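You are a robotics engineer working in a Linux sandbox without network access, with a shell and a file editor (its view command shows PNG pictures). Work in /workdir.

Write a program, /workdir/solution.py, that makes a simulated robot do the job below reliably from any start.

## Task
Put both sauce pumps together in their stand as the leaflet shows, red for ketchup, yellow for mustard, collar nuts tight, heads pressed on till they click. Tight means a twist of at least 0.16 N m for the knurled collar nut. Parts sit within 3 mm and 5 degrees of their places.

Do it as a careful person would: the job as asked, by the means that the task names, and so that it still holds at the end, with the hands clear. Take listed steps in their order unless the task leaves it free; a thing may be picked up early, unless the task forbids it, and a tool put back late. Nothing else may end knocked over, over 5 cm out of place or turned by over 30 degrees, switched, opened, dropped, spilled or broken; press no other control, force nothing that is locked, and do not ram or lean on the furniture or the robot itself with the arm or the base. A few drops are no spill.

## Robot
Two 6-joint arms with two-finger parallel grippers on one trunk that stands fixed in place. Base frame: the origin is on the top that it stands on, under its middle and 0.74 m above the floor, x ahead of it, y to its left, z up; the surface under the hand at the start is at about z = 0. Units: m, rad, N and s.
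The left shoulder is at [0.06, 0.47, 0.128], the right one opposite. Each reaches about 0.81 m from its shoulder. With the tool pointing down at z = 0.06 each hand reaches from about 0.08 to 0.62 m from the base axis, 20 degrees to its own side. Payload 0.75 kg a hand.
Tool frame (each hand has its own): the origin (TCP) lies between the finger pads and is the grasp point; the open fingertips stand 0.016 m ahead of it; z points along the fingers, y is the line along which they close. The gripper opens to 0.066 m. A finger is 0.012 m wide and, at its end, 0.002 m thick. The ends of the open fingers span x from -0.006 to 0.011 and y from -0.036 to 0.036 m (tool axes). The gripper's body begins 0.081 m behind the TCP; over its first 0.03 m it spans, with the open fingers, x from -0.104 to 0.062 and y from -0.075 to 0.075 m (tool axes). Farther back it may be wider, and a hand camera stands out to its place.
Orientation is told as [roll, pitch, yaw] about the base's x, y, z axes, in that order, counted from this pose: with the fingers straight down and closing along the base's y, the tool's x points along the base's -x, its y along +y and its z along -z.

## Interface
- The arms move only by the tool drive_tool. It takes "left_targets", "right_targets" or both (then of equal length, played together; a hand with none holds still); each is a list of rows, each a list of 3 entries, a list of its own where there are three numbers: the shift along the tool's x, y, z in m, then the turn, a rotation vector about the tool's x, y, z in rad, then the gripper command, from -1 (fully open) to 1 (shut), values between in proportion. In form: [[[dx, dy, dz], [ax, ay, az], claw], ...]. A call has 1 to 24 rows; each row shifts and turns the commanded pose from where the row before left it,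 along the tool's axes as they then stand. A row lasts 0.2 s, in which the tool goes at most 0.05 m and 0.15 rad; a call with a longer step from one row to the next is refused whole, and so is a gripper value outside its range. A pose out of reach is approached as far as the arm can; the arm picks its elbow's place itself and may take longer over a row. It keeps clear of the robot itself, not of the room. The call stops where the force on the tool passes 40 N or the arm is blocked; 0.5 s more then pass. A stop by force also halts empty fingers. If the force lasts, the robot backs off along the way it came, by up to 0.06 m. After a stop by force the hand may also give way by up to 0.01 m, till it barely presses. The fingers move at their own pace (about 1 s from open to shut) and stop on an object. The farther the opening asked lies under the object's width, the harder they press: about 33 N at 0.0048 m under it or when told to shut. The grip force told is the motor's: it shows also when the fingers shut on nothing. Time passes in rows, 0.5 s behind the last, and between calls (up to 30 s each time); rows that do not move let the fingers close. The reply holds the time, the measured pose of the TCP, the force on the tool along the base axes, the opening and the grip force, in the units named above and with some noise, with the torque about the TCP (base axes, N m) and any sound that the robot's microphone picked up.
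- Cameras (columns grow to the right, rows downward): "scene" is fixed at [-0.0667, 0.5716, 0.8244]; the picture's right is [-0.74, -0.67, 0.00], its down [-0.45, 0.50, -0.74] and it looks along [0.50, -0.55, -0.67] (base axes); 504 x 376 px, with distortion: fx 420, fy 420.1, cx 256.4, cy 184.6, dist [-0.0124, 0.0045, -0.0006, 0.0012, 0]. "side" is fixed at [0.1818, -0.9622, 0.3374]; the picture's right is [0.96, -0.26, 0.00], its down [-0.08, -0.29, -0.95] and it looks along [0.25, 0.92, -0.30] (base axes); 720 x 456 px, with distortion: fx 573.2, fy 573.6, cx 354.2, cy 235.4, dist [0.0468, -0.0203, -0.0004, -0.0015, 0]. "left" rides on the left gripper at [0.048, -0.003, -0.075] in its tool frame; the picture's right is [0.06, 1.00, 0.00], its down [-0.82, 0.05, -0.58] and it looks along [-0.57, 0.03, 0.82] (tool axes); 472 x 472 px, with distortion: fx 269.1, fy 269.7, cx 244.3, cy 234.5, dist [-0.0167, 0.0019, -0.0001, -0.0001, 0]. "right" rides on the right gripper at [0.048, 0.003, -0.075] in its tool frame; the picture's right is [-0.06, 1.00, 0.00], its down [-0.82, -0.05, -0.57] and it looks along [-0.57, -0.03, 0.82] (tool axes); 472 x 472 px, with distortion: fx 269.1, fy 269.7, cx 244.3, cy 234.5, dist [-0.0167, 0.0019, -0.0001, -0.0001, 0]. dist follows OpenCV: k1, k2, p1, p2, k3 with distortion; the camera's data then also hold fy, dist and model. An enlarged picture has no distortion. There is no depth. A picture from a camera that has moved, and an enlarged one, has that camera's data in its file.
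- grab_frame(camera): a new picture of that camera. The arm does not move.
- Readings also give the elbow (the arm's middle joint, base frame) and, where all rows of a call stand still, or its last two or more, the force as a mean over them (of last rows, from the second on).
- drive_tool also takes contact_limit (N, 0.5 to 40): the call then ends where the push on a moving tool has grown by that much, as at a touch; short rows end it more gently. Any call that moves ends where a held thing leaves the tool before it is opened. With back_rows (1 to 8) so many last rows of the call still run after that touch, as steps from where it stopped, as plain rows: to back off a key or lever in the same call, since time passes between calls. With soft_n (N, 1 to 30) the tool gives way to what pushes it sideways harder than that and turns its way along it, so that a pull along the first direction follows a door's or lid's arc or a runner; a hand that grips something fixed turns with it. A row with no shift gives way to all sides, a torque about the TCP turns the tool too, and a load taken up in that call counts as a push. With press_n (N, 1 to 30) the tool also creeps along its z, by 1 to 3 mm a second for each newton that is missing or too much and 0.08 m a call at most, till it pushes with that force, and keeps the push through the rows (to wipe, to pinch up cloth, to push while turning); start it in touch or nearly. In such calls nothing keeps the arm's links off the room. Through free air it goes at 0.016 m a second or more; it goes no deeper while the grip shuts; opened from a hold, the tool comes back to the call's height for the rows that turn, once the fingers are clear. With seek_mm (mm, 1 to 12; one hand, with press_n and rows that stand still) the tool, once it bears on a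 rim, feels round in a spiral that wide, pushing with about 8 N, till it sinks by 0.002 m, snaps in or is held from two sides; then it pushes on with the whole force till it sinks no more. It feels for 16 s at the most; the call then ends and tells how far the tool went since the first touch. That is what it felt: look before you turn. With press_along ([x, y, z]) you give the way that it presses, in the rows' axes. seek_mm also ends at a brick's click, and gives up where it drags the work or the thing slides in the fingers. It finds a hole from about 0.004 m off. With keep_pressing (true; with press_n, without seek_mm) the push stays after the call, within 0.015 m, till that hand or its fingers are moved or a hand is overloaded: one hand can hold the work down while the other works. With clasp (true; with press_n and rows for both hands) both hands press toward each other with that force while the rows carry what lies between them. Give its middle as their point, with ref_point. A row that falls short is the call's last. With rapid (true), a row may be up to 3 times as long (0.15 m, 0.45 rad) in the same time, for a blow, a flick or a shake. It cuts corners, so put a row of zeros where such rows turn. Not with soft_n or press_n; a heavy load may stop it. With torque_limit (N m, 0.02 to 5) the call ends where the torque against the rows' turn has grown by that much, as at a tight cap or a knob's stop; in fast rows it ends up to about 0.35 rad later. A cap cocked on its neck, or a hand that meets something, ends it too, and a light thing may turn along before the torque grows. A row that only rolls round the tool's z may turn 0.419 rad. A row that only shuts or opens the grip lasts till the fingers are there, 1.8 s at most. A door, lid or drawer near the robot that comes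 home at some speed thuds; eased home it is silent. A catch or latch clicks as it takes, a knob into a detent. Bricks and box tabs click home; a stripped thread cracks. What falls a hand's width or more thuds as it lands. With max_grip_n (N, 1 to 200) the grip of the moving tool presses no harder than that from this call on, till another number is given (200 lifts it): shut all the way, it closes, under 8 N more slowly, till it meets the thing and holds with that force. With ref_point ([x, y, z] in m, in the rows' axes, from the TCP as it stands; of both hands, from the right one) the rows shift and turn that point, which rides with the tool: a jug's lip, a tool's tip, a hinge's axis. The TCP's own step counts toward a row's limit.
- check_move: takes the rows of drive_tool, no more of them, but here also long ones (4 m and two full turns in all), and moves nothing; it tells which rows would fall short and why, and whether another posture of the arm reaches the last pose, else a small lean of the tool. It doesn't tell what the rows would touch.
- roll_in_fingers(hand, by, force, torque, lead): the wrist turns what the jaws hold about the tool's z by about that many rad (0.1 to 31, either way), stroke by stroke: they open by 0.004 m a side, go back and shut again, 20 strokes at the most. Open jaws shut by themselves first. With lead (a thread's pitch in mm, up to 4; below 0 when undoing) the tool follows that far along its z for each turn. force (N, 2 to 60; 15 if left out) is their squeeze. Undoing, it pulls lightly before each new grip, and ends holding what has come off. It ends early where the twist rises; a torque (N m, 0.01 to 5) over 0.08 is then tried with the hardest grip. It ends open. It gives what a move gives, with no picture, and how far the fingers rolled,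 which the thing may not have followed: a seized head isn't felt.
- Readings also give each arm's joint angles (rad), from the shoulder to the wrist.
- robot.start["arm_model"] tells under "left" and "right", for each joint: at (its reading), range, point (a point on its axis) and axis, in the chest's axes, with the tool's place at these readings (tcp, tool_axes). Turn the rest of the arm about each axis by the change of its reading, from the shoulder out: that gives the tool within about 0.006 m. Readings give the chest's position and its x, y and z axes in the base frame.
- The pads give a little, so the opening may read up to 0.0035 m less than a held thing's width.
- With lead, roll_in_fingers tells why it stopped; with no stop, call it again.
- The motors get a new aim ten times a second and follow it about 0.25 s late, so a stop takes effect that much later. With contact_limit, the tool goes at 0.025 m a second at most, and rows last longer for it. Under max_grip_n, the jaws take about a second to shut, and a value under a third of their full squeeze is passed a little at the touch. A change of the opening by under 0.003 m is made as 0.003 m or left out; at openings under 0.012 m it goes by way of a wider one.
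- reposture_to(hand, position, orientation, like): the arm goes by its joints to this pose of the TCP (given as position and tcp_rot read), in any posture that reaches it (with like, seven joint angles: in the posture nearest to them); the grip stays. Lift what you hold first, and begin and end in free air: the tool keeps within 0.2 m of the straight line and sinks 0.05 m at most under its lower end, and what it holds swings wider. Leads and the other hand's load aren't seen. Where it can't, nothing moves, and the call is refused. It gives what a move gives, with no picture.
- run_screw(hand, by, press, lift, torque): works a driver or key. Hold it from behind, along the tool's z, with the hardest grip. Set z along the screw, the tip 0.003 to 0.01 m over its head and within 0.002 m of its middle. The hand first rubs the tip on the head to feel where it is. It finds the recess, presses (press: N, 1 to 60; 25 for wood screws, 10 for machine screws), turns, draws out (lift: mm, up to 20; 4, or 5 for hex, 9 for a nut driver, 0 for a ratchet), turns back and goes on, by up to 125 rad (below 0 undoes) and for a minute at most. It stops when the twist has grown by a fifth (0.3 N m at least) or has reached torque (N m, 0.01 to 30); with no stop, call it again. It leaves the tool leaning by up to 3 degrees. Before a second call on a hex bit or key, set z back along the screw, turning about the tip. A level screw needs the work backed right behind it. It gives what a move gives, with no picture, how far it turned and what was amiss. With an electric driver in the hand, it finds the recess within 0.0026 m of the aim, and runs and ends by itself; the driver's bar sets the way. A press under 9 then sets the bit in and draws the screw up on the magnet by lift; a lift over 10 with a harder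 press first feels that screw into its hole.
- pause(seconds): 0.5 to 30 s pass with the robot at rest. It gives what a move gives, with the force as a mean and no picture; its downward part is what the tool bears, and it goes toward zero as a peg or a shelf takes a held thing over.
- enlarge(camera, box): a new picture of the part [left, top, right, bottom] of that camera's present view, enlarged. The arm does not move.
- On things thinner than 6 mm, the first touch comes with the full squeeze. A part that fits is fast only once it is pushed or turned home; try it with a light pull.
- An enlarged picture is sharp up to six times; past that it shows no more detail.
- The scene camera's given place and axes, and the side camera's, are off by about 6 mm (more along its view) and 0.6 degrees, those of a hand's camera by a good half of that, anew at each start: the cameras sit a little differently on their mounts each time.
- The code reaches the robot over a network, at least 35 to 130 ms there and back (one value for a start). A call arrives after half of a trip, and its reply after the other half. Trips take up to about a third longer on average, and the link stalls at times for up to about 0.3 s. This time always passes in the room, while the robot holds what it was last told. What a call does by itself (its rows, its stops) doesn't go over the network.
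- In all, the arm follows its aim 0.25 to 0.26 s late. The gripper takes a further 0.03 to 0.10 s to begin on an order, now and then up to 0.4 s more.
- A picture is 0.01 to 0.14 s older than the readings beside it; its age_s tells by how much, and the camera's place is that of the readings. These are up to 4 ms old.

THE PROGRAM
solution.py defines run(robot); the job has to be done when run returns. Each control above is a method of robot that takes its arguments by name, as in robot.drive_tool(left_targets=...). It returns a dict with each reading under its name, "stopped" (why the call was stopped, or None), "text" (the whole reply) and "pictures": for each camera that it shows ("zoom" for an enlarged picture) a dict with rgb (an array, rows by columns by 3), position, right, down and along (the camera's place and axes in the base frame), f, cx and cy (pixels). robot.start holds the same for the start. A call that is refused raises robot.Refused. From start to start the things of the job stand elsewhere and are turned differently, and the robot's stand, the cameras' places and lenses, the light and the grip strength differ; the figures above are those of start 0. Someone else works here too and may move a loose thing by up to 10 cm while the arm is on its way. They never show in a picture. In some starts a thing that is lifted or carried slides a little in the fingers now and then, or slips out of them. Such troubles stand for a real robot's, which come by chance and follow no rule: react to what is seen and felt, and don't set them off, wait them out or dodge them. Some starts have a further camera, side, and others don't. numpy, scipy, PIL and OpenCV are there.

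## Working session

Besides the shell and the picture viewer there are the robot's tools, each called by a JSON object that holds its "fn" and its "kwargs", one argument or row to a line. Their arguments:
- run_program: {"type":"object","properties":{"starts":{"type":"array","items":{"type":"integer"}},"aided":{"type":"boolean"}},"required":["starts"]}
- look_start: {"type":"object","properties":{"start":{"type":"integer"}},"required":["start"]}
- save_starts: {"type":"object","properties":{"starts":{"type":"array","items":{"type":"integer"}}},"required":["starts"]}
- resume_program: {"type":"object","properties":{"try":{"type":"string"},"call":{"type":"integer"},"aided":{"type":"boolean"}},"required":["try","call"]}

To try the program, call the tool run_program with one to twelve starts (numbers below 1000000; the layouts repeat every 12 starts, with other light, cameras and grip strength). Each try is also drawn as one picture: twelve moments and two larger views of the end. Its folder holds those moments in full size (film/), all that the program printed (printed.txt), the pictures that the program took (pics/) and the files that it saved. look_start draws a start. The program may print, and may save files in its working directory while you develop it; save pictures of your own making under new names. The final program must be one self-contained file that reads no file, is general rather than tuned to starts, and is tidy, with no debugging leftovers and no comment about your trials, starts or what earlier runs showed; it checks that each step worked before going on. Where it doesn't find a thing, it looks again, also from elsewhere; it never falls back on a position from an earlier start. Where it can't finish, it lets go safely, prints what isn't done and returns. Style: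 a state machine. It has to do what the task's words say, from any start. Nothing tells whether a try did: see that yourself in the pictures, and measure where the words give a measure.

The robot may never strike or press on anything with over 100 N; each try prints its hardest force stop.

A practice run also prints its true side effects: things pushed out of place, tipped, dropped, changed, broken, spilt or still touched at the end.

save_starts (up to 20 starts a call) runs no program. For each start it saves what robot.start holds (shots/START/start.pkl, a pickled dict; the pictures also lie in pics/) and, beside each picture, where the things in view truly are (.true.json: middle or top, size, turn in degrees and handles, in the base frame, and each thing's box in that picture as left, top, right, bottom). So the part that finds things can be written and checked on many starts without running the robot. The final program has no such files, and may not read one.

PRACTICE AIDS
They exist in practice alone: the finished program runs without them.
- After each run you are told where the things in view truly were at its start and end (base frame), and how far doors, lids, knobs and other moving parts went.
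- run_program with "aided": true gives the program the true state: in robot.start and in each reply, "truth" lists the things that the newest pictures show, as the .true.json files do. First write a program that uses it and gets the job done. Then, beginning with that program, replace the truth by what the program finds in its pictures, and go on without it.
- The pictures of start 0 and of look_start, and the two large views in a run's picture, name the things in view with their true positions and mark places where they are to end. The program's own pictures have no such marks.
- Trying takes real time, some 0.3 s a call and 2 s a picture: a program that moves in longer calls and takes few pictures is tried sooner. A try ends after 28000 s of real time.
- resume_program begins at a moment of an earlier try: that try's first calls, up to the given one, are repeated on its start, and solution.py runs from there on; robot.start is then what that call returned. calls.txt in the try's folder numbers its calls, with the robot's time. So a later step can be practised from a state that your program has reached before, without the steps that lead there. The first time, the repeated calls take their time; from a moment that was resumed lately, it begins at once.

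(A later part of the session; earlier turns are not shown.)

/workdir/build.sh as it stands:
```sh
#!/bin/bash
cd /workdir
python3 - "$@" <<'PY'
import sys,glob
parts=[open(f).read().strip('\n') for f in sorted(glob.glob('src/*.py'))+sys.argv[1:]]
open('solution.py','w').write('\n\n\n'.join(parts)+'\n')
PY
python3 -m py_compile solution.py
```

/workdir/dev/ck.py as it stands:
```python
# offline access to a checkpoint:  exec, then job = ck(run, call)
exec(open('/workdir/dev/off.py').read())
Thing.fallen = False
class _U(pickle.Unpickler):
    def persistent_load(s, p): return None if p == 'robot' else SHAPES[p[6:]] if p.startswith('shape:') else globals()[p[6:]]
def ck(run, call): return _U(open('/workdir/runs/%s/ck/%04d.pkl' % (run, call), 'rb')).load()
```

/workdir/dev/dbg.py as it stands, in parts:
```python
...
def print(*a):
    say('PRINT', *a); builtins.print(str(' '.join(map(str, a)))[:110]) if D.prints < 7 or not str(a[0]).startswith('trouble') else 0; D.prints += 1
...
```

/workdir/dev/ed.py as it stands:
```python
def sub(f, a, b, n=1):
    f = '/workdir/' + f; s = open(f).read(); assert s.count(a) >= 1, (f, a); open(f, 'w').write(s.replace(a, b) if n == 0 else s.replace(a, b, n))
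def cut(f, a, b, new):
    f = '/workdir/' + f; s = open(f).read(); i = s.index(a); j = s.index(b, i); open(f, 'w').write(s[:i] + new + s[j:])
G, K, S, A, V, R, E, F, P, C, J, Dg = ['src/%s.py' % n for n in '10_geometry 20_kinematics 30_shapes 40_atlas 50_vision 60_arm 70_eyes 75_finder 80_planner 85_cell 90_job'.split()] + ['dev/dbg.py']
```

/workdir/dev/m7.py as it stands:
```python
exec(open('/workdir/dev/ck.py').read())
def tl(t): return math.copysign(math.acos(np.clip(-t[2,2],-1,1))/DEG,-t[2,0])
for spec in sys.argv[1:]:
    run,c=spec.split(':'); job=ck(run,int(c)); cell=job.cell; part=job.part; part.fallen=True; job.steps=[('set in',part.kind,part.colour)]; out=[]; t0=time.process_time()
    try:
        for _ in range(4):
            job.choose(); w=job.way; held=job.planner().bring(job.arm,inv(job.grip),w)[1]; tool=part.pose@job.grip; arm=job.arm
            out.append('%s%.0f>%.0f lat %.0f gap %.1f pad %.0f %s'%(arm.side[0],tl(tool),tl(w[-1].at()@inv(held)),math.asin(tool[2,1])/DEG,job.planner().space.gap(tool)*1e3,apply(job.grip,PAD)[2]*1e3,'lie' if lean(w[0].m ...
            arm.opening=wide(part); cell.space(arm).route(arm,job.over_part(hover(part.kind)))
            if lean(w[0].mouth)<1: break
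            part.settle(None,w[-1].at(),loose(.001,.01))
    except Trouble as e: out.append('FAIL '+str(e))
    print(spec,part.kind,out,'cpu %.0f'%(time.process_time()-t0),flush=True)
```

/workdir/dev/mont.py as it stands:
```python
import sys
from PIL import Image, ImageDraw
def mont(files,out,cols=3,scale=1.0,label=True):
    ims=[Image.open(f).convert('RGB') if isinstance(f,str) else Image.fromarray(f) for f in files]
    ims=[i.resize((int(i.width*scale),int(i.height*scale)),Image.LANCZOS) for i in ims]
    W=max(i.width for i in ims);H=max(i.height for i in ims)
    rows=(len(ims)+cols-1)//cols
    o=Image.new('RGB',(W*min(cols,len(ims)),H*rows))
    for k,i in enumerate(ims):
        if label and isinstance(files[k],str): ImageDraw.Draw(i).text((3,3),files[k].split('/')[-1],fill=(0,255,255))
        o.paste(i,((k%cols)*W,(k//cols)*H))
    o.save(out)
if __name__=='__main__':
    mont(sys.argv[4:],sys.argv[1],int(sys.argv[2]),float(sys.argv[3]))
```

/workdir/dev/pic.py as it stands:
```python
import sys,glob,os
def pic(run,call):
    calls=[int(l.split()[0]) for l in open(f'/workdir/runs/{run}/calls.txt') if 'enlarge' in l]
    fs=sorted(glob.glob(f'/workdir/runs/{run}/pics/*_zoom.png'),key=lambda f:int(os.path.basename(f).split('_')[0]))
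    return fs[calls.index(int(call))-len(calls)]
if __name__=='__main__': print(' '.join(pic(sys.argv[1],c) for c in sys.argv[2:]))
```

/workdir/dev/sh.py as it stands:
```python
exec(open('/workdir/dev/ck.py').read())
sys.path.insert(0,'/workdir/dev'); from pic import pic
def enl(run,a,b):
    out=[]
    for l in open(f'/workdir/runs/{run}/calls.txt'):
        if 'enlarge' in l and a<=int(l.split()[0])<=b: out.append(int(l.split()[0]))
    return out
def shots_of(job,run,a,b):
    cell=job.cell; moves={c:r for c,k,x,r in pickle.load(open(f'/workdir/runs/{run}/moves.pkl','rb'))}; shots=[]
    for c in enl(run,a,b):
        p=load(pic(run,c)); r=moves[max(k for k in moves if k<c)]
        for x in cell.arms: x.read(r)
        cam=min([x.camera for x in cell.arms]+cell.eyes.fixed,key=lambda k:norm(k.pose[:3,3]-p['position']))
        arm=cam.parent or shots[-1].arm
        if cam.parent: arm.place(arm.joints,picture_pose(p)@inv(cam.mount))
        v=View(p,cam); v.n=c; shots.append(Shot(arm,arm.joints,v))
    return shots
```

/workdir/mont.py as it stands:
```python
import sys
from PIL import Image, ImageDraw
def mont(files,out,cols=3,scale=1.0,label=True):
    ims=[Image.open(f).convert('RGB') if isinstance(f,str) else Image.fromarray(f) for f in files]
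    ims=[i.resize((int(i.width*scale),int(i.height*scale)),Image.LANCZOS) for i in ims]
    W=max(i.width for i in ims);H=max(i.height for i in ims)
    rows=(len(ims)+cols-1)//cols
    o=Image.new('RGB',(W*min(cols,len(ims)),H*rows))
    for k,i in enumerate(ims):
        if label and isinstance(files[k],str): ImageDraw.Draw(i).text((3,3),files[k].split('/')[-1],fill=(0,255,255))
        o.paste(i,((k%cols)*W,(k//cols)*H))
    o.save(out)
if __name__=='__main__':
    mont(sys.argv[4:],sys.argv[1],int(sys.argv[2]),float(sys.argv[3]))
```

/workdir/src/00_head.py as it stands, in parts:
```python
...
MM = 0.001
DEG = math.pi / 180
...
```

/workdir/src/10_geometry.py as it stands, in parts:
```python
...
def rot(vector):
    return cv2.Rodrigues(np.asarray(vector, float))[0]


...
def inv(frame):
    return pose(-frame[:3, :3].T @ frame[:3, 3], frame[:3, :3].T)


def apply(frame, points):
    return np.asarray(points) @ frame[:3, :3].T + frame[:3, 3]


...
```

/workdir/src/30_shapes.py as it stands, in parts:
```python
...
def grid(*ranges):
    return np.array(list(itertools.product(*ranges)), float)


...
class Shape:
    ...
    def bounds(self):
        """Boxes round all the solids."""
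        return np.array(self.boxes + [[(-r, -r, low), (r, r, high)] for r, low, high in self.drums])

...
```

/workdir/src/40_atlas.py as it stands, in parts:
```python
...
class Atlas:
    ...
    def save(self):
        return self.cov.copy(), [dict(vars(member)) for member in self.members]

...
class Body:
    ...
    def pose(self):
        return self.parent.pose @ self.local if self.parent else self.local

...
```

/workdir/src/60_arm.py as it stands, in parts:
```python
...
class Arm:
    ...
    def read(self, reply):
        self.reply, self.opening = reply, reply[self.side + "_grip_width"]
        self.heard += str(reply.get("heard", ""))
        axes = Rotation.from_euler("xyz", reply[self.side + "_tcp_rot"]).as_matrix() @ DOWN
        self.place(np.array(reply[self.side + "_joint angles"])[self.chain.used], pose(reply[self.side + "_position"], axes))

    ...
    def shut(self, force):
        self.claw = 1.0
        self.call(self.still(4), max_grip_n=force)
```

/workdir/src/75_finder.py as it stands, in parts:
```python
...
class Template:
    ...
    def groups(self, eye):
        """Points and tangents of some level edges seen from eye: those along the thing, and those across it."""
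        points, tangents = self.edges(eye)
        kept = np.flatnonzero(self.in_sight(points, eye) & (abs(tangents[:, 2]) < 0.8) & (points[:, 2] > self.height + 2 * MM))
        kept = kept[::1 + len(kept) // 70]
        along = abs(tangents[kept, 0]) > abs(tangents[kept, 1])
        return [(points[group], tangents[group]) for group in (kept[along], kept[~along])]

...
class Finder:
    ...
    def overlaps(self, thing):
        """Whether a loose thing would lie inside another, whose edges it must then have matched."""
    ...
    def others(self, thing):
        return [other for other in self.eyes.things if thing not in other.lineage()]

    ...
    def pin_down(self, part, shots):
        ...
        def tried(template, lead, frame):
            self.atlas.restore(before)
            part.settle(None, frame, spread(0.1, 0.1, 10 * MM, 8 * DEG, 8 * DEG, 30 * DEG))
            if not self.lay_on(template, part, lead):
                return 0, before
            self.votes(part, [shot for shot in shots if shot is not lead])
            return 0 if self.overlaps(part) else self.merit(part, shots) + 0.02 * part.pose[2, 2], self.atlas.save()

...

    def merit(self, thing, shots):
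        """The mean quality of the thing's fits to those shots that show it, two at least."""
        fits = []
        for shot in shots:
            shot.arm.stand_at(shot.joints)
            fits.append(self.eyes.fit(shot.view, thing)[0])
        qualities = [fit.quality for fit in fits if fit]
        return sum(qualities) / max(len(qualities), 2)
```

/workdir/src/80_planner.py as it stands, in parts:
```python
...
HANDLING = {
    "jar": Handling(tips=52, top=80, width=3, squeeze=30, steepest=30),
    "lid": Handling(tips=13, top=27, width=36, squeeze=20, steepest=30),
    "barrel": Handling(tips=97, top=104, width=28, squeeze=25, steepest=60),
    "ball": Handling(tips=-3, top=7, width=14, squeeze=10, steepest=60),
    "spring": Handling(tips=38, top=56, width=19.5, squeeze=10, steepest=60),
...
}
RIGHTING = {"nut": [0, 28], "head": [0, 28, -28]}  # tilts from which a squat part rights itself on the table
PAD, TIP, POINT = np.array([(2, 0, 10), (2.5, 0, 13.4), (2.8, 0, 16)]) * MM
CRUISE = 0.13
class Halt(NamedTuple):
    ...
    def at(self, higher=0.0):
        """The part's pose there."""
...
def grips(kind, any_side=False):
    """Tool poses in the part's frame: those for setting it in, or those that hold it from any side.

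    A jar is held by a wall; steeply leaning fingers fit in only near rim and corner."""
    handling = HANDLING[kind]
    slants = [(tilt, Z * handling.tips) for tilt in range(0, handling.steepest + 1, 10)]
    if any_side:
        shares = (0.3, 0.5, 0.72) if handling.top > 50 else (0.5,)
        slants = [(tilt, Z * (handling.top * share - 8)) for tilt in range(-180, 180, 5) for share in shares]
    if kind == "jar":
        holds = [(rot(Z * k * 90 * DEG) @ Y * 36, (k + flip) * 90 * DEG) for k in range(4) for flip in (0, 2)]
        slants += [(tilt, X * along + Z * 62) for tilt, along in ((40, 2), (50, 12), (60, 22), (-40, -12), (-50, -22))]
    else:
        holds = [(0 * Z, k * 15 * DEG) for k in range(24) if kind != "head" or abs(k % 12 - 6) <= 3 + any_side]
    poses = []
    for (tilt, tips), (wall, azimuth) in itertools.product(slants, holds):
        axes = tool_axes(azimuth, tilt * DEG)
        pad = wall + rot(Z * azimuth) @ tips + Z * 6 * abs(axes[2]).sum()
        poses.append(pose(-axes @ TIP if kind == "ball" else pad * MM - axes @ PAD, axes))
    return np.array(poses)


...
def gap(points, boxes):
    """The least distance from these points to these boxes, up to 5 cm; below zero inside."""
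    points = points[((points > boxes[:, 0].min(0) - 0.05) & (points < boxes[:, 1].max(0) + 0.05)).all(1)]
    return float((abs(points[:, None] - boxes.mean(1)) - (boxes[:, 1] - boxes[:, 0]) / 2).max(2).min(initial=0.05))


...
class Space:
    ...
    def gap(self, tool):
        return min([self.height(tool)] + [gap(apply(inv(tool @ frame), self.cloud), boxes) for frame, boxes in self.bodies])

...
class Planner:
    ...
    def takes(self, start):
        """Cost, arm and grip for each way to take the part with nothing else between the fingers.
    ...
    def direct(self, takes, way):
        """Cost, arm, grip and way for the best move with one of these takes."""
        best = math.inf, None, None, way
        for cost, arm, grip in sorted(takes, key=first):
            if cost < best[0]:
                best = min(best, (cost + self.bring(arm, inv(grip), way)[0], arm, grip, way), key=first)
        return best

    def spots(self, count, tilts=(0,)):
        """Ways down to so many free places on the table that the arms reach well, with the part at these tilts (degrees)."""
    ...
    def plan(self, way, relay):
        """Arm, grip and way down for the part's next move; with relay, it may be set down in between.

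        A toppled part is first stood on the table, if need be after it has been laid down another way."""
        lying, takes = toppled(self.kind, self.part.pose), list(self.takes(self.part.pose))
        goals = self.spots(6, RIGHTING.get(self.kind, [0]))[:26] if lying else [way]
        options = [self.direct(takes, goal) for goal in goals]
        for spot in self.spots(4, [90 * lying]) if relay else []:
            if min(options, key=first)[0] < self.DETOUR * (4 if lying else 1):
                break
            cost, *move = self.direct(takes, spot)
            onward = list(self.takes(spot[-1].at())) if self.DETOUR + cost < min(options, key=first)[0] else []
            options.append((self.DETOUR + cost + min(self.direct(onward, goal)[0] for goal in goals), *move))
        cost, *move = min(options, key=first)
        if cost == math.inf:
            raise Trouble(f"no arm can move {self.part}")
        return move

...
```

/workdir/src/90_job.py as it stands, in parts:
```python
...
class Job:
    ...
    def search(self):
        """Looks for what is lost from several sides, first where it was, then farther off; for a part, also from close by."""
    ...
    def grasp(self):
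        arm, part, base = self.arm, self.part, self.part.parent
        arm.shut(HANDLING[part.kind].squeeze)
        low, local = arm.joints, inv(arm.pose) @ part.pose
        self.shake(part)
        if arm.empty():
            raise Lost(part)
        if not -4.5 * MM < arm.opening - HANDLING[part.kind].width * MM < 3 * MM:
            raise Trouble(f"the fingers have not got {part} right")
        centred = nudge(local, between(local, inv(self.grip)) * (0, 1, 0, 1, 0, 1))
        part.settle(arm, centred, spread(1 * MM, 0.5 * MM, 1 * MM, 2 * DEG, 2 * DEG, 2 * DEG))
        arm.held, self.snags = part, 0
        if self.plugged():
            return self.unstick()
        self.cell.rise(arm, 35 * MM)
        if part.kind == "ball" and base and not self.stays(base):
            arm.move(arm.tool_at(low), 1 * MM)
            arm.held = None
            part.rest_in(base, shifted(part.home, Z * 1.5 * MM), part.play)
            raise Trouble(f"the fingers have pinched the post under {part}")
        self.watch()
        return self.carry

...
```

```bash
cd /workdir && python3 - <<'E'
exec(open('dev/ed.py').read())
sub(F, "return 0 if self.overlaps(part) else self.merit(part, shots) + 0.02 * part.pose[2, 2], self.atlas.save()",
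 "merit = self.merit(part, shots) + 0.02 * part.pose[2, 2] - 30 * max(self.unrest(part) - 3 * MM, 0)\n            return merit * (not self.overlaps(part)), self.atlas.save()")
sub(F, '''    def merit(self, thing, shots):''', '''    def unrest(self, thing):
        """How far the thing would be sunk in the table, or hang in the air."""
        cloud = apply(thing.pose, thing.shape.cloud)
        gaps = [gap(apply(inv(other.pose), cloud), other.shape.bounds()) for other in self.others(thing)]
        return max(-cloud[:, 2].min(), min([cloud[:, 2].min(), *gaps]))

    def merit(self, thing, shots):''')
E
./build.sh; python3 dev/m8.py 039_start46:341 039_start46:119:1 039_start46:284 039_start43:224 039_start44:85 039_start42:135 039_start42:77 039_start45:79 & python3 dev/m6.py; wait
```

```text
41 86 barrel 88 aim off 119 False 0 [] other [] cpu 8
039_start46:341 lid [347, 350, 351, 352] True lean 0 [ 200.8 -377.7   12.9] 11 [(0.9, 180, -10), (0.84, 0, -1), (0.54, 170, -13), (0.42, 156, -10), (0.39, 26, -16)] cpu 11
039_start46:119:1 lid [147, 149, 150, 151] False lean 0 [ 383.4 -236.9   13.5] 14 [(0.53, 74, -23), (0.43, 74, -28), (0.42, 153, -12), (0.4, 124, -34), (0.37, 151, -20)] cpu 11
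41 121 barrel 88 aim off 303 True 15 [(0.66, 92, 285), (0.59, 93, 284)] other [(0.49, 101, 307), (0.46, 162, 295)] cpu 14
039_start46:284 lid [290, 292, 293, 294] True lean 38 [ 359.1 -266.2   37.8] 22 [(0.81, 38, -1), (0.76, 142, 0), (0.46, 88, -34), (0.46, 50, -21), (0.44, 42, -8)] cpu 12
41 135 barrel 88 aim off 302 True 25 [(0.54, 91, 306), (0.5, 92, 284)] other [(0.5, 92, 284), (0.5, 91, 284)] cpu 15
039_start43:224 lid [230, 232, 233, 234] True lean 40 [ 357.7 -196.4   31.4] 15 [(0.83, 40, 0), (0.79, 140, 1), (0.52, 128, -14), (0.34, 79, -19), (0.32, 122, 0)] cpu 11
41 161 barrel 88 aim off 309 False 19 [(0.63, 91, 306), (0.56, 90, 304)] other [(0.47, 88, 283), (0.42, 88, 286)] cpu 15
039_start44:85 head [93, 95, 96, 97] True lean 86 [332.8 -74.2  24.3] 60 [(0.73, 86, 8), (0.63, 73, -19), (0.5, 63, 4), (0.48, 111, -6), (0.46, 52, -8)] cpu 21
41 215 barrel 88 aim off 11 True 16 [(0.66, 88, 4), (0.65, 88, 4)] other [(0.51, 88, 19), (0.39, 146, 22)] cpu 14
41 315 nut 90 aim off 10 True 8 [(0.74, 90, 9), (0.73, 90, 9)] other [(0.54, 106, 46), (0.54, 106, 27)] cpu 9
42 69 spring 0 aim off 12 True 28 [(0.73, 1, 5), (0.73, 1, 5)] other [(0.72, 178, 5), (0.69, 178, 5)] cpu 16
039_start42:135 piston [141, 143, 144, 145] True lean 0 [424.5 -12.7  62.8] 62 [(0.87, 0, 20), (0.56, 154, -23), (0.53, 59, 7), (0.5, 11, 18), (0.46, 116, -11)] cpu 29
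42 134 piston 94 aim off 4 True 26 [(0.78, 93, 4), (0.77, 94, 5)] other [(0.49, 73, 5), (0.48, 78, 4)] cpu 16
039_start42:77 head [83, 85, 86, 87] True lean 110 [ 355.3 -274.5   16.3] 57 [(0.83, 110, -2), (0.7, 69, -2), (0.6, 39, -9), (0.54, 126, -2), (0.54, 20, -3)] cpu 24
43 92 piston 98 aim off 5 True 19 [(0.81, 99, 3), (0.81, 99, 3)] other [(0.5, 82, 2), (0.49, 82, 2)] cpu 16
43 151 nut 20 aim off 8 True 12 [(0.84, 20, 1), (0.84, 20, 1)] other [(0.55, 160, 1), (0.54, 160, 1)] cpu 13
039_start45:79 head [85, 87, 88, 89] True lean 19 [ 291.2 -145.    15.7] 38 [(0.86, 19, -2), (0.62, 10, 0), (0.53, 173, 3), (0.53, 163, -3), (0.5, 53, -3)] cpu 22
44 108 barrel 61 aim off 3 True 16 [(0.78, 61, 3), (0.71, 63, 3)] other [(0.7, 119, 2), (0.7, 119, 2)] cpu 13
45 84 ball 0 aim off 4 False 0 [] other [] cpu 0
45 468 head 90 aim off 10 True 10 [(0.73, 98, 7), (0.72, 98, 7)] other [(0.56, 170, 69), (0.42, 10, 70)] cpu 9
45 474 head 90 aim off 12 True 9 [(0.68, 94, 7), (0.65, 98, 6)] other [(0.42, 109, 5)] cpu 9
45 508 head 90 aim off 10 True 7 [(0.64, 97, 7), (0.63, 97, 7)] other [(0.48, 110, 6)] cpu 9
46 71 nut 180 aim off 1 True 10 [(0.7, 179, 3), (0.69, 180, 3)] other [(0.54, 1, 3), (0.54, 1, 3)] cpu 10
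46 98 nut 180 aim off 1 True 9 [(0.67, 180, 3), (0.67, 179, 3)] other [(0.53, 1, 3), (0.46, 151, 6)] cpu 9
46 110 nut 180 aim off 0 True 11 [(0.71, 180, 2), (0.71, 180, 2)] other [(0.51, 151, 6), (0.44, 92, 18)] cpu 10
```

```bash
cd /workdir && python3 mont.py /tmp/m.png 3 0.7 $(python3 dev/pic.py 039_start42 83 85) $(python3 dev/pic.py 039_start46 66 68) $(python3 dev/pic.py 039_start41 166 168) && echo ok
```

```text
ok
```

View /tmp/m.png

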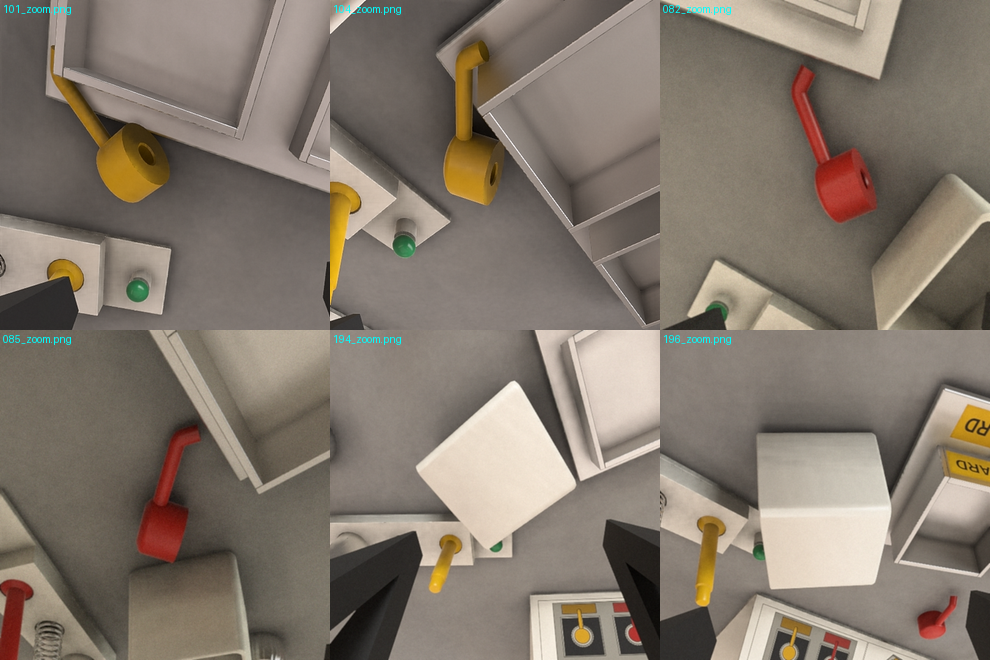

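```bash
cd /workdir && python3 - <<'E'
exec(open('dev/ed.py').read())
sub(P, '''RIGHTING = {"nut": [0, 28], "head": [0, 28, -28]}  # tilts from which a squat part rights itself on the table
''', '''# Tilts (degrees) from which a squat part, let go on the table, comes to stand or to lie on its side.
STANDING = {"nut": [0, 28], "head": [0, 28, -28]}
LYING = {"nut": [90], "head": [95, -95, 120, -120]}
''')
sub(P, "RIGHTING", "STANDING", 0)
cut(P, "        for spot in self.spots(4, [90 * lying])", "        cost, *move = min(options", '''        for spot in self.spots(4, LYING.get(self.kind, [90]) if lying else [0])[:48] if relay else []:
            best = min(options, key=first)[0]
            if best < self.DETOUR * (4 if lying else 1):
                break
            cost, *move = self.direct(takes, spot)
            again = list(self.takes(spot[-1].at())) if self.DETOUR + cost < best else []
            onward = min([self.direct(again, goal)[0] for goal in goals] + [10 * self.DETOUR] * lying)
            options.append((self.DETOUR + cost + onward, *move))
''')
sub(P, '''LYING = {"nut": [90], "head"''', '''LYING = {"head"''')
sub(P, "options = [self.direct(takes, goal) for goal in goals]", "options = [self.direct(takes, goal) for goal in goals] or [(math.inf,)]")
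E
./build.sh; python3 dev/m7.py 039_start42:87 039_start41:70 039_start44:97 & python3 dev/m7.py 039_start46:70 039_start43:172; wait
```

```text
039_start46:70 head ["FAIL no arm can move the red pump's head"] cpu 0
039_start42:87 head ['r-29>30 lat -27 gap 1.0 pad 10 lie', 'r-33>56 lat 30 gap 0.9 pad 11 up'] cpu 13
039_start41:70 head ['r47>-24 lat 18 gap 1.0 pad 13 up'] cpu 1
039_start44:97 head ['r31>-33 lat 13 gap -2.4 pad 12 up'] cpu 1
039_start43:172 head ['r-40>30 lat -1 gap -0.6 pad 8 lie', 'l-45>-32 lat 26 gap 0.7 pad 9 lie', 'l-33>56 lat -30 gap 0.9 pad 11 up'] cpu 32
```

```bash
cd /workdir && python3 - <<'E'
exec(open('dev/ed.py').read())
sub(P, '''    return np.array(poses)
''', '''    for angle, side in grid(range(0, 360, 10), (-90, 90)) * DEG if any_side and handling.top < 50 else []:
        poses.append(pose(Z * handling.top / 2 * MM, rot(Z * angle) @ rot(X * side)) @ pose(-PAD))
    return np.array(poses)
''')
sub(P, "or those that hold it from any side.\n", "or those from any side, a squat part also by its ends.\n")
sub(J, '''        arm, part, base = self.arm, self.part, self.part.parent
        arm.shut(HANDLING[part.kind].squeeze)
''', '''        arm, part, base, handling = self.arm, self.part, self.part.parent, HANDLING[self.part.kind]
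        width = handling.top if abs(self.grip[2, 1]) > 0.9 else handling.width
        arm.shut(handling.squeeze)
''')
sub(J, "arm.opening - HANDLING[part.kind].width * MM < 3 * MM", "arm.opening - width * MM < 3 * MM")
E
./build.sh; python3 dev/m7.py 039_start42:87 039_start41:70 039_start44:97 & python3 dev/m7.py 039_start46:70 039_start43:172; wait; cat src/60_arm.py
```

```text
039_start42:87 head ['r-29>30 lat -27 gap 1.0 pad 10 lie', 'r-33>56 lat 30 gap 0.9 pad 11 up'] cpu 17
039_start41:70 head ['r47>-24 lat 18 gap 1.0 pad 13 up'] cpu 1
039_start44:97 head ['r31>-33 lat 13 gap -2.4 pad 12 up'] cpu 1
039_start46:70 head ['r16>-5 lat 10 gap 3.2 pad 12 lie', 'l-33>56 lat 30 gap 0.9 pad 11 up'] cpu 31
039_start43:172 head ['r-40>30 lat -1 gap -0.6 pad 8 lie', 'l30>5 lat -30 gap 1.0 pad 11 lie', 'l-33>56 lat -30 gap 0.9 pad 11 up'] cpu 38
# ---------------------------------------------------------------- one arm

class Arm:
    """Moves one arm by its joints, against their friction, and knows where its tool truly is."""

    ERRORS = spread(*[2 * DEG] * 3, *[4 * DEG] * 3, *[0.004, 0.006, 0.02, 0.02], *[2 * MM] * 3, *[0.4 * DEG] * 3)
    STRAY = loose(0.7 * MM, 0.15 * DEG)
    SAG = np.array([0, 0.0033, 0.0005, 0.003, 0.003, 0])
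    FRICTION = np.array([0.0018, 0.003, 0.002, 0.002, 0.002, 0.0015])
    FRICTION_BY_LOAD = 0.0013
    STIFFNESS = 280.0
    OPEN, HARDEST = 66 * MM, 200

    def __init__(self, robot, atlas, side):
        self.robot, self.atlas, self.side, self.heard = robot, atlas, side, ""
        start = robot.start
        self.chain = Chain(start["arm_model"][side], np.array(start["chest position"]))
        self.errors = np.zeros(22)
        self.at = atlas.enrol(self, np.pad(self.ERRORS, (0, 6)) + np.pad(self.STRAY, (16, 0)))
        self.joints = np.array(start[side + "_joint angles"])[self.chain.used]
        self.read(start)
        self.camera = Camera(robot, atlas, side, self)
        self.command, self.claw, self.held = self.joints.copy(), -1.0, None
        self.way, self.slip = np.zeros(6), -self.SAG * self.chain.loads(self.joints)

    # Where the tool truly is.

    def read(self, reply):
        self.reply, self.opening = reply, reply[self.side + "_grip_width"]
        self.heard += str(reply.get("heard", ""))
        axes = Rotation.from_euler("xyz", reply[self.side + "_tcp_rot"]).as_matrix() @ DOWN
        self.place(np.array(reply[self.side + "_joint angles"])[self.chain.used], pose(reply[self.side + "_position"], axes))

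    def place(self, near, reading):
        """Takes the joints next to near that give this reading of the tool's pose."""
        self.stand_at(near + np.linalg.lstsq(self.chain.slope(near), between(self.chain.forward(near), reading), 0.01)[0])

    def stand_at(self, joints):
        """Reckons with these joint readings; the part of the error that goes with the posture fades."""
        way = norm(joints - self.joints)
        keep = math.exp(-way / 0.5) * (0.93 if way > 0.003 else 1)
        self.atlas.fade(slice(self.at.stop - 6, self.at.stop), keep, self.STRAY * (1 - keep ** 2))
        self.errors = np.r_[self.errors[:16], self.errors[16:] * keep]
        self.joints = joints
        self.pose = self.tool_at(joints)

    def absorb(self, step):
        self.errors = self.errors + step
        self.pose = self.tool_at(self.joints)

    def bend(self, joints):
        return self.errors[:6] + self.chain.loads(joints) * np.r_[0, self.errors[6:10], 0]

    def drift(self, frame):
        return lever(frame[:3, 3] - self.chain.shoulder) @ self.errors[10:16] + self.errors[16:]

    def tool_at(self, joints):
        frame = self.chain.forward(joints + self.bend(joints))
        return nudge(frame, self.drift(frame))

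    def joints_for(self, goal, spare=1.0):
        """The joint readings that put the tool truly at goal; None where the arm can't work."""
        joints = self.chain.inverse(nudge(goal, -self.drift(goal)))
        if joints is None:
            return None
        joints = joints - self.bend(joints)
        return joints if self.chain.allows(joints, spare) else None

    def slope(self):
        by_joint = self.chain.slope(self.joints + self.bend(self.joints))
        slope = np.zeros((6, len(self.atlas.cov)))
        slope[:, self.at] = np.c_[by_joint, (by_joint * self.chain.loads(self.joints))[:, 1:5],
                                  lever(self.pose[:3, 3] - self.chain.shoulder), np.eye(6)]
        return slope

    def solids(self, camera):
        """Shapes and poses of what may stand in this camera's way."""
        hand = Shape()
        hand.boxes = hand_boxes(self.opening)[:2 * len(FINGER_SLABS) if camera is self.camera else None]
        shoulder, elbow, wrist = self.chain.links(self.joints + self.bend(self.joints))[1][[1, 2, 4]]
        limbs = [limb(shoulder * (1, 1, 0), shoulder, 0.07), limb(shoulder, elbow, 0.035), limb(elbow, wrist, 0.04)]
        return [(hand, self.pose)] + ([] if camera is self.camera else limbs)

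    # Moving.  A joint trails its command by its sag and by its friction, which acts against its way.

    def lag(self, joints):
        loads = self.chain.loads(joints)
        return self.slip + self.SAG * loads - self.way * (self.FRICTION + self.FRICTION_BY_LOAD * abs(loads))

    def call(self, rows, **options):
        for start in range(0, len(rows), 24):
            self.heed(self.robot.drive_tool(**{self.side + "_targets": rows[start:start + 24]}, **options))

    def heed(self, reply):
        self.read(reply)
        if reply["stopped"]:
            self.anchor()
            raise Trouble(f"the {self.side} arm was stopped: {reply['stopped']}")

    def anchor(self):
        """After a stop, the robot takes the measured pose for its command."""
        self.command, self.slip = self.joints.copy(), np.zeros(6)

    def rows_to(self, command, pace):
        """Rows that take the command there along a line in the joints, easing in and out."""
        probes = [self.chain.forward(self.command + (command - self.command) * k / 8) for k in range(9)]
        hops = np.array([between(a, b) for a, b in zip(probes, probes[1:])])
        count = math.ceil(12 * max(np.linalg.norm(hops[:, :3], axis=1).max() / pace,
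                                   np.linalg.norm(hops[:, 3:], axis=1).max() / (3 * pace), 0.01))
        share = np.linspace(0, 1, count + 1)
        frames = [self.chain.forward(self.command + (command - self.command) * s) for s in share ** 2 * (3 - 2 * share)]
        self.command = command
        hops = [inv(a) @ b for a, b in zip(frames, frames[1:])]
        return [[hop[:3, 3].tolist(), rotvec(hop).tolist(), self.claw] for hop in hops]

    def still(self, count):
        return [[[0.0] * 3, [0.0] * 3, self.claw]] * count

    def drive(self, path, pace=0.02, learn=0.7):
        """Moves through these joint readings, and learns from how far it then trails."""
        rows = []
        for last, joints in zip([self.joints] + path, path):
            self.way = np.clip(self.way + (joints - last) / 0.002, -1, 1)
            rows += self.rows_to(joints - self.lag(joints), pace)
        self.call(rows + self.still(1))
        behind = self.joints - self.command - self.lag(self.joints)
        if abs(behind).max() > 0.25:
            raise Trouble(f"the {self.side} arm doesn't follow")
        self.slip = self.slip + learn * behind

    def unbend(self, joints):
        """Goes to these joints from a stretched posture.

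        A straight elbow could fold either way; tipping the hand beyond the wrist's range starts it the right way."""
        if self.chain.stretch(self.joints) > 0.997:
            tipped = np.r_[self.joints[:4], self.chain.limits[4, 1] + 0.13, self.joints[5]]
            self.call(self.rows_to(tipped, 0.01) + self.still(3))
        goal, like = self.chain.forward(joints), np.zeros(7)
        like[self.chain.used] = joints
        angles = Rotation.from_matrix(goal[:3, :3] @ DOWN).as_euler("xyz")
        reply = self.robot.reposture_to(hand=self.side, position=goal[:3, 3].tolist(), orientation=angles.tolist(), like=like.tolist())
        self.command, self.slip = joints, np.zeros(6)
        self.heed(reply)

    def line_to(self, goal, pitch=0.015):
        """Joint readings along the straight way to goal."""
        step = between(self.pose, goal)
        count = max(1, math.ceil(norm(step[:3]) / pitch), math.ceil(norm(step[3:]) / 0.2))
        path = [self.joints_for(nudge(self.pose, step * (k + 1) / count), 0.6) for k in range(count)]
        if any(joints is None for joints in path):
            raise NoWay(f"the {self.side} arm can't reach there")
        return path

    def move(self, goal, within=3 * MM, tries=4, point=(0, 0, 0)):
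        """Goes straight to goal and corrects till this point of the tool is that near sideways."""
        for attempt in range(tries + 1):
            miss, turn = apply(goal, point) - apply(self.pose, point), between(self.pose, goal)[3:]
            level, square = abs(miss[2]) < within + 0.7 * MM, norm(turn) < 0.3 * DEG + 5 * within
            if norm(miss[:2]) < within and level and square or attempt == tries:
                return norm(miss[:2])
            axes = self.pose[:3, :3] if square and norm(miss) < 4 * MM else goal[:3, :3]
            self.drive(self.line_to(pose(apply(goal, point) - axes @ point, axes)))

    def lower(self, goal, strides, point=(0, 0, 0), give=4 * MM):
        """Goes down on goal's plumb line by these strides; stops where this point of the tool stays behind by give."""
        def offset():
            return apply(self.pose, point) - apply(goal, point)

        aim, trim, forces = offset()[2], np.zeros(3), []
        for stride in strides:
            before, aim = offset()[2], aim - stride
            self.drive(self.line_to(shifted(goal, Z * aim + trim)), pace=0.008, learn=0.0)
            forces.append(self.reply[self.side + "_force"][2])
            if before - offset()[2] > 0.6 * stride:
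                trim = np.clip(trim - offset() * (0.6, 0.6, 0), -3 * MM, 3 * MM)
            if offset()[2] - aim > (give / 2 if forces[-1] > max(forces[0], 2) + 4 else give):
                break
        self.relax()

    def relax(self):
        """Ends a push."""
        self.drive([self.joints], learn=0.0)

    def push(self, force):
        """Presses straight down with this much more force on what the fingertips touch; gives the force read."""
        torques = self.chain.slope(self.joints)[2] * -force
        self.call(self.rows_to(self.command + torques / self.STIFFNESS, 0.006) + self.still(2))
        return self.reply.get(self.side + "_mean force", self.reply[self.side + "_force"])[2]

    def roll(self, angle, twist):
        """Screws what lies between the open fingers; tells how far they rolled and whether the twist was reached."""
        self.call(self.still(1), max_grip_n=self.HARDEST)
        lead = math.copysign(3, angle)
        self.read(self.robot.roll_in_fingers(hand=self.side, by=angle, force=15, torque=twist, lead=lead))
        self.anchor()
        rolled, text = self.reply.get("fingers rolled", 0.0), self.reply["text"]
        self.open_to(self.OPEN)
        return rolled, "rose to the torque" in text

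    def clicked(self):
        return "snap" in self.heard or "click" in self.heard

    def empty(self):
        """Whether the shut fingers have met each other."""
        return self.opening < 0.8 * MM

    def open_to(self, opening):
        self.claw = float(np.clip(1 - 2 * opening / self.OPEN, -1, 1))
        self.call(self.still(3))

    def shut(self, force):
        self.claw = 1.0
        self.call(self.still(4), max_grip_n=force)
```

```bash
cd /workdir && sed -n '/STATE reach c97/,/STATE reach c146/p' runs/039_start44/log.txt | grep -v "   fit" | cut -c1-150 | head -60; echo; grep -E "find |STATE choose c138" runs/039_start43/log.txt | cut -c1-110 | head -20
```

```text
STATE reach c97 t199 real349 cpu78 the red pump's head right tilt 31 az 39 -> (array([ 235.7, -117. ]), 28)
    c99 r drive1 [ 66.6 154.7 -51. ] miss [ 0.5 -2.2  3.1] F [-3.6 -5.8 -0.5] w 42.0
   LOOK c100 ri stand:0.90 rack:0.83 lid:0.83 jar:0.72 head:0.72
   LOOK c101 ri head:0.56
    c102 r drive1 [  0.4   2.7 -78.7] miss [0.2 0.2 2. ] F [1.1 0.7 2.9] w 42.0
   LOOK c103 ri head:0.00
   LOOK c106 ri+si+sc head:0.57
    c107 r drive2 [ -0.3   0.1 -15.6] miss [-0.2  0.   0.4] F [-0.2 -0.8  2.5] w 41.8
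   LOOK c108 ri head:0.00
   LOOK c111 ri+si+sc head:0.00
PRINT trouble: the red pump's head is not where it was
STATE recover c111 t218 real371 cpu81 the red pump's head 
    c114 r drive2 [-0.   0.1 30.1] miss [ 0. -1. -4.] F [ 0.8  0.4 -5.5] w 42.0
STATE search c115 t225 real377 cpu81 the red pump's head 
    c116 r drive1 [-13.3  10.7 170.2] miss [-1.4  1.6  1.3] F [ -6.  -10.5  -6.8] w 66.0
    c118 r drive1 [  8.  -16.5  -1.4] miss [-0.7  1.7  0.2] F [5.6 8.1 3.3] w 66.0
    c120 r drive1 [-16.3 -26.9 -88.3] miss [-0.4 -1.8 -1.8] F [5.5 8.1 2.3] w 66.0
    c122 r drive1 [ -38.5 -122.7   36. ] miss [ 0.2  1.2 -1.2] F [4.2 3.4 3. ] w 66.0
   pin_down the red pump's head 4 True [339.1 -69.9  25.7] yaw 145 lean 95 cpu 9.4
STATE choose c125 cpu93 the red pump's head lean 95
STATE reach c125 t239 real403 cpu94 the red pump's head right tilt 54 az 19 -> (array([ 235.6, -117. ]), 28)
    c127 r drive1 [  60.3  146.  -130.5] miss [ 3.3 -2.   2.9] F [-0.1 -0.1  2.5] w 42.0
   LOOK c128 ri stand:0.83 rack:0.81 lid:0.84 jar:0.84 head:0.73
   LOOK c129 ri head:0.55
    c130 r drive2 [ -3.2   1.5 -16.5] miss [2.5 0.  7.5] F [ 0.3 -0.4  8.5] w 41.8
    c131 r drive1 [-2.5  0.1 -7.7] miss [3.5 0.9 7.7] F [-0.7 -4.4 14.2] w 41.5
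   LOOK c132 ri head:0.41
  NOTE c133 ['stopped in row 4 (right hand): the force on the tool passed its limit at 42 N (the readings are from after the stop); the commanded pose
PRINT trouble: the right arm was stopped: stopped in row 4 (right hand): the force on the tool passed its limit at 42 N (the readings are from after t
STATE recover c133 t260 real422 cpu95 the red pump's head 
    c136 r drive3 [ 0.3  0.2 30.4] miss [-0.9 -1.4  4.3] F [ 2.1  0.3 -5.1] w 42.0
STATE choose c136 cpu95 the red pump's head lean 95
STATE reach c136 t264 real427 cpu96 the red pump's head right tilt 54 az 19 -> (array([ 257.6, -120.9]), 28)
    c138 r drive1 [ -4.7  -2.8 -28.1] miss [1.9 0.2 2.2] F [0.5 1.2 2.7] w 42.0
   LOOK c139 ri stand:0.69 rack:0.75 lid:0.83 jar:0.86 head:0.46
   LOOK c140 ri head:0.00
   LOOK c143 ri+sc+le head:0.46
PRINT trouble: no room to take the red pump's head this way
STATE recover c143 t267 real434 cpu97 the red pump's head 
    c146 r drive2 [ 0.2 -0.1 20.2] miss [-1.   0.9 -1.1] F [ 1.2  0.2 -3.5] w 42.0
STATE choose c146 cpu97 the red pump's head lean 95
STATE reach c146 t272 real439 cpu97 the red pump's head right tilt 50 az 22 -> (array([ 257.6, -120.9]), 28)

   find the stand 14 True [ 283.2 -188.6   -0. ] yaw -87 lean 0 cpu 4.1
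   find the leaflet 14 False [0. 0. 0.] yaw 0 lean 0 cpu 3.1
   find the red pump's rack 14 True [442.1   4.    0. ] yaw -98 lean 0 cpu 9.4
   find the yellow pump's rack 14 True [ 455.7 -355.8    0. ] yaw 88 lean 0 cpu 9.4
   find the red pump's lid 14 True [ 201.6 -387.8   -0. ] yaw 35 lean 0 cpu 3.1
   find the yellow pump's lid 14 True [133.7 -29.9   0. ] yaw 74 lean 0 cpu 3.1
   find the red pump's head 14 True [130.6  66.1   0. ] yaw -85 lean 0 cpu 3.6
   find the yellow pump's head 14 True [ 309.5 -549.5    0. ] yaw -102 lean 0 cpu 3.7
   find the red pump's jar 14 True [ 334.  -391.1    0.1] yaw 34 lean 0 cpu 1.9
   find the yellow pump's jar 14 True [349.9  -7.7   0.1] yaw -4 lean 0 cpu 1.7
   find the red pump's nut 14 True [ 454.  -519.4    0. ] yaw -0 lean 0 cpu 0.8
   find the yellow pump's nut 14 True [326.3 121.5  -0. ] yaw 0 lean 0 cpu 1.0
   find the leaflet 26 False [0. 0. 0.] yaw 0 lean 0 cpu 5.9
   find the leaflet 42 False [0. 0. 0.] yaw 0 lean 0 cpu 9.2
   find the leaflet 36 False [0. 0. 0.] yaw 0 lean 0 cpu 8.2
   find the leaflet 44 False [0. 0. 0.] yaw 0 lean 0 cpu 9.1
STATE choose c138 cpu132 the yellow pump's head lean 0
```

```bash
cd /workdir && for d in runs/02[5-9]_* runs/03[3-9]_*; do [ -f $d/log.txt ] && echo -n "${d#runs/}:$(grep 'find the leaflet' $d/log.txt | awk '{printf substr($5,1,1)}') "; done; echo; python3 - <<'E'
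import glob,re,collections
import numpy as np
rows=collections.defaultdict(list)
for f in glob.glob('runs/03[4-9]_*/log.txt'):
    st=''
    for l in open(f):
        if l.startswith('STATE'): st=l.split()[1]
        m=re.search(r'c(\d+) . drive\d+ \[(.*?)\] miss \[(.*?)\] F \[(.*?)\]',l)
        if m:
            d,mi,F=[np.array(x.split(),float) for x in m.groups()[1:]]
            rows[st].append((mi[2],F[2],f[5:16],m.group(1)))
for st,r in rows.items():
    a=np.array([x[:2] for x in r]); print(st,len(a),'F99 %.1f max %.1f'%(np.percentile(a[:,1],99),a[:,1].max()),[x for x in r if x[0]>3 and x[1]>9][:6] if st not in('lower','wring','give_up') else '')
E
python3 mont.py /tmp/m.png 3 0.7 runs/039_start43/pics/000_scene.png $(python3 dev/pic.py 039_start43 3 5 13 18 20)
```

```text
025_start12:T 025_start13:FT 025_start14:T 025_start15:T 025_start16:F 025_start17:FT 025_start18:T 025_start19:FT 025_start20:T 025_start21:T 025_start22:T 025_start23:T 027_start21: 027_start24:T 027_start25:T 027_start26:FT 027_start27:FT 027_start28:T 028_start21: 029_start21: 033_start26: 034_start21:T 034_start29:FT 034_start30:T 034_start31:T 034_start32:T 034_start34:T 035_start26: 036_start35:T 036_start36:T 036_start37:FT 036_start38:T 036_start39:T 036_start40:T 037_start41:T 037_start42:T 037_start43:FT 037_start44:T 037_start45:T 037_start46:T 038_start41:FT 038_start42:T 038_start43:FT 038_start44:T 038_start45:T 038_start46:T 039_start41:T 039_start42:T 039_start43:FFFFF 039_start44:T 039_start45:T 039_start46:T 
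survey 734 F99 7.9 max 9.0 []
reach 1310 F99 4.3 max 34.7 [(np.float64(7.7), np.float64(14.2), '039_start44', '131'), (np.float64(13.3), np.float64(23.2), '039_start46', '174'), (np.float64(12.2), np.float64(34.7), '039_start46', '175')]
grasp 254 F99 -0.2 max 3.0 []
carry 568 F99 3.7 max 4.8 []
recover 145 F99 -2.4 max 2.2 []
search 914 F99 6.2 max 7.2 []
line_up 871 F99 3.1 max 4.9 []
lower 2426 F99 12.5 max 28.0 
let_go 214 F99 -2.4 max -2.1 []
finish 28 F99 3.8 max 3.8 []
give_up 10 F99 -3.0 max -3.0 
back_off 59 F99 0.5 max 0.5 []
peer 5 F99 3.7 max 3.8 []
tighten 274 F99 3.7 max 4.0 []
push_on 46 F99 9.3 max 9.9 []
```

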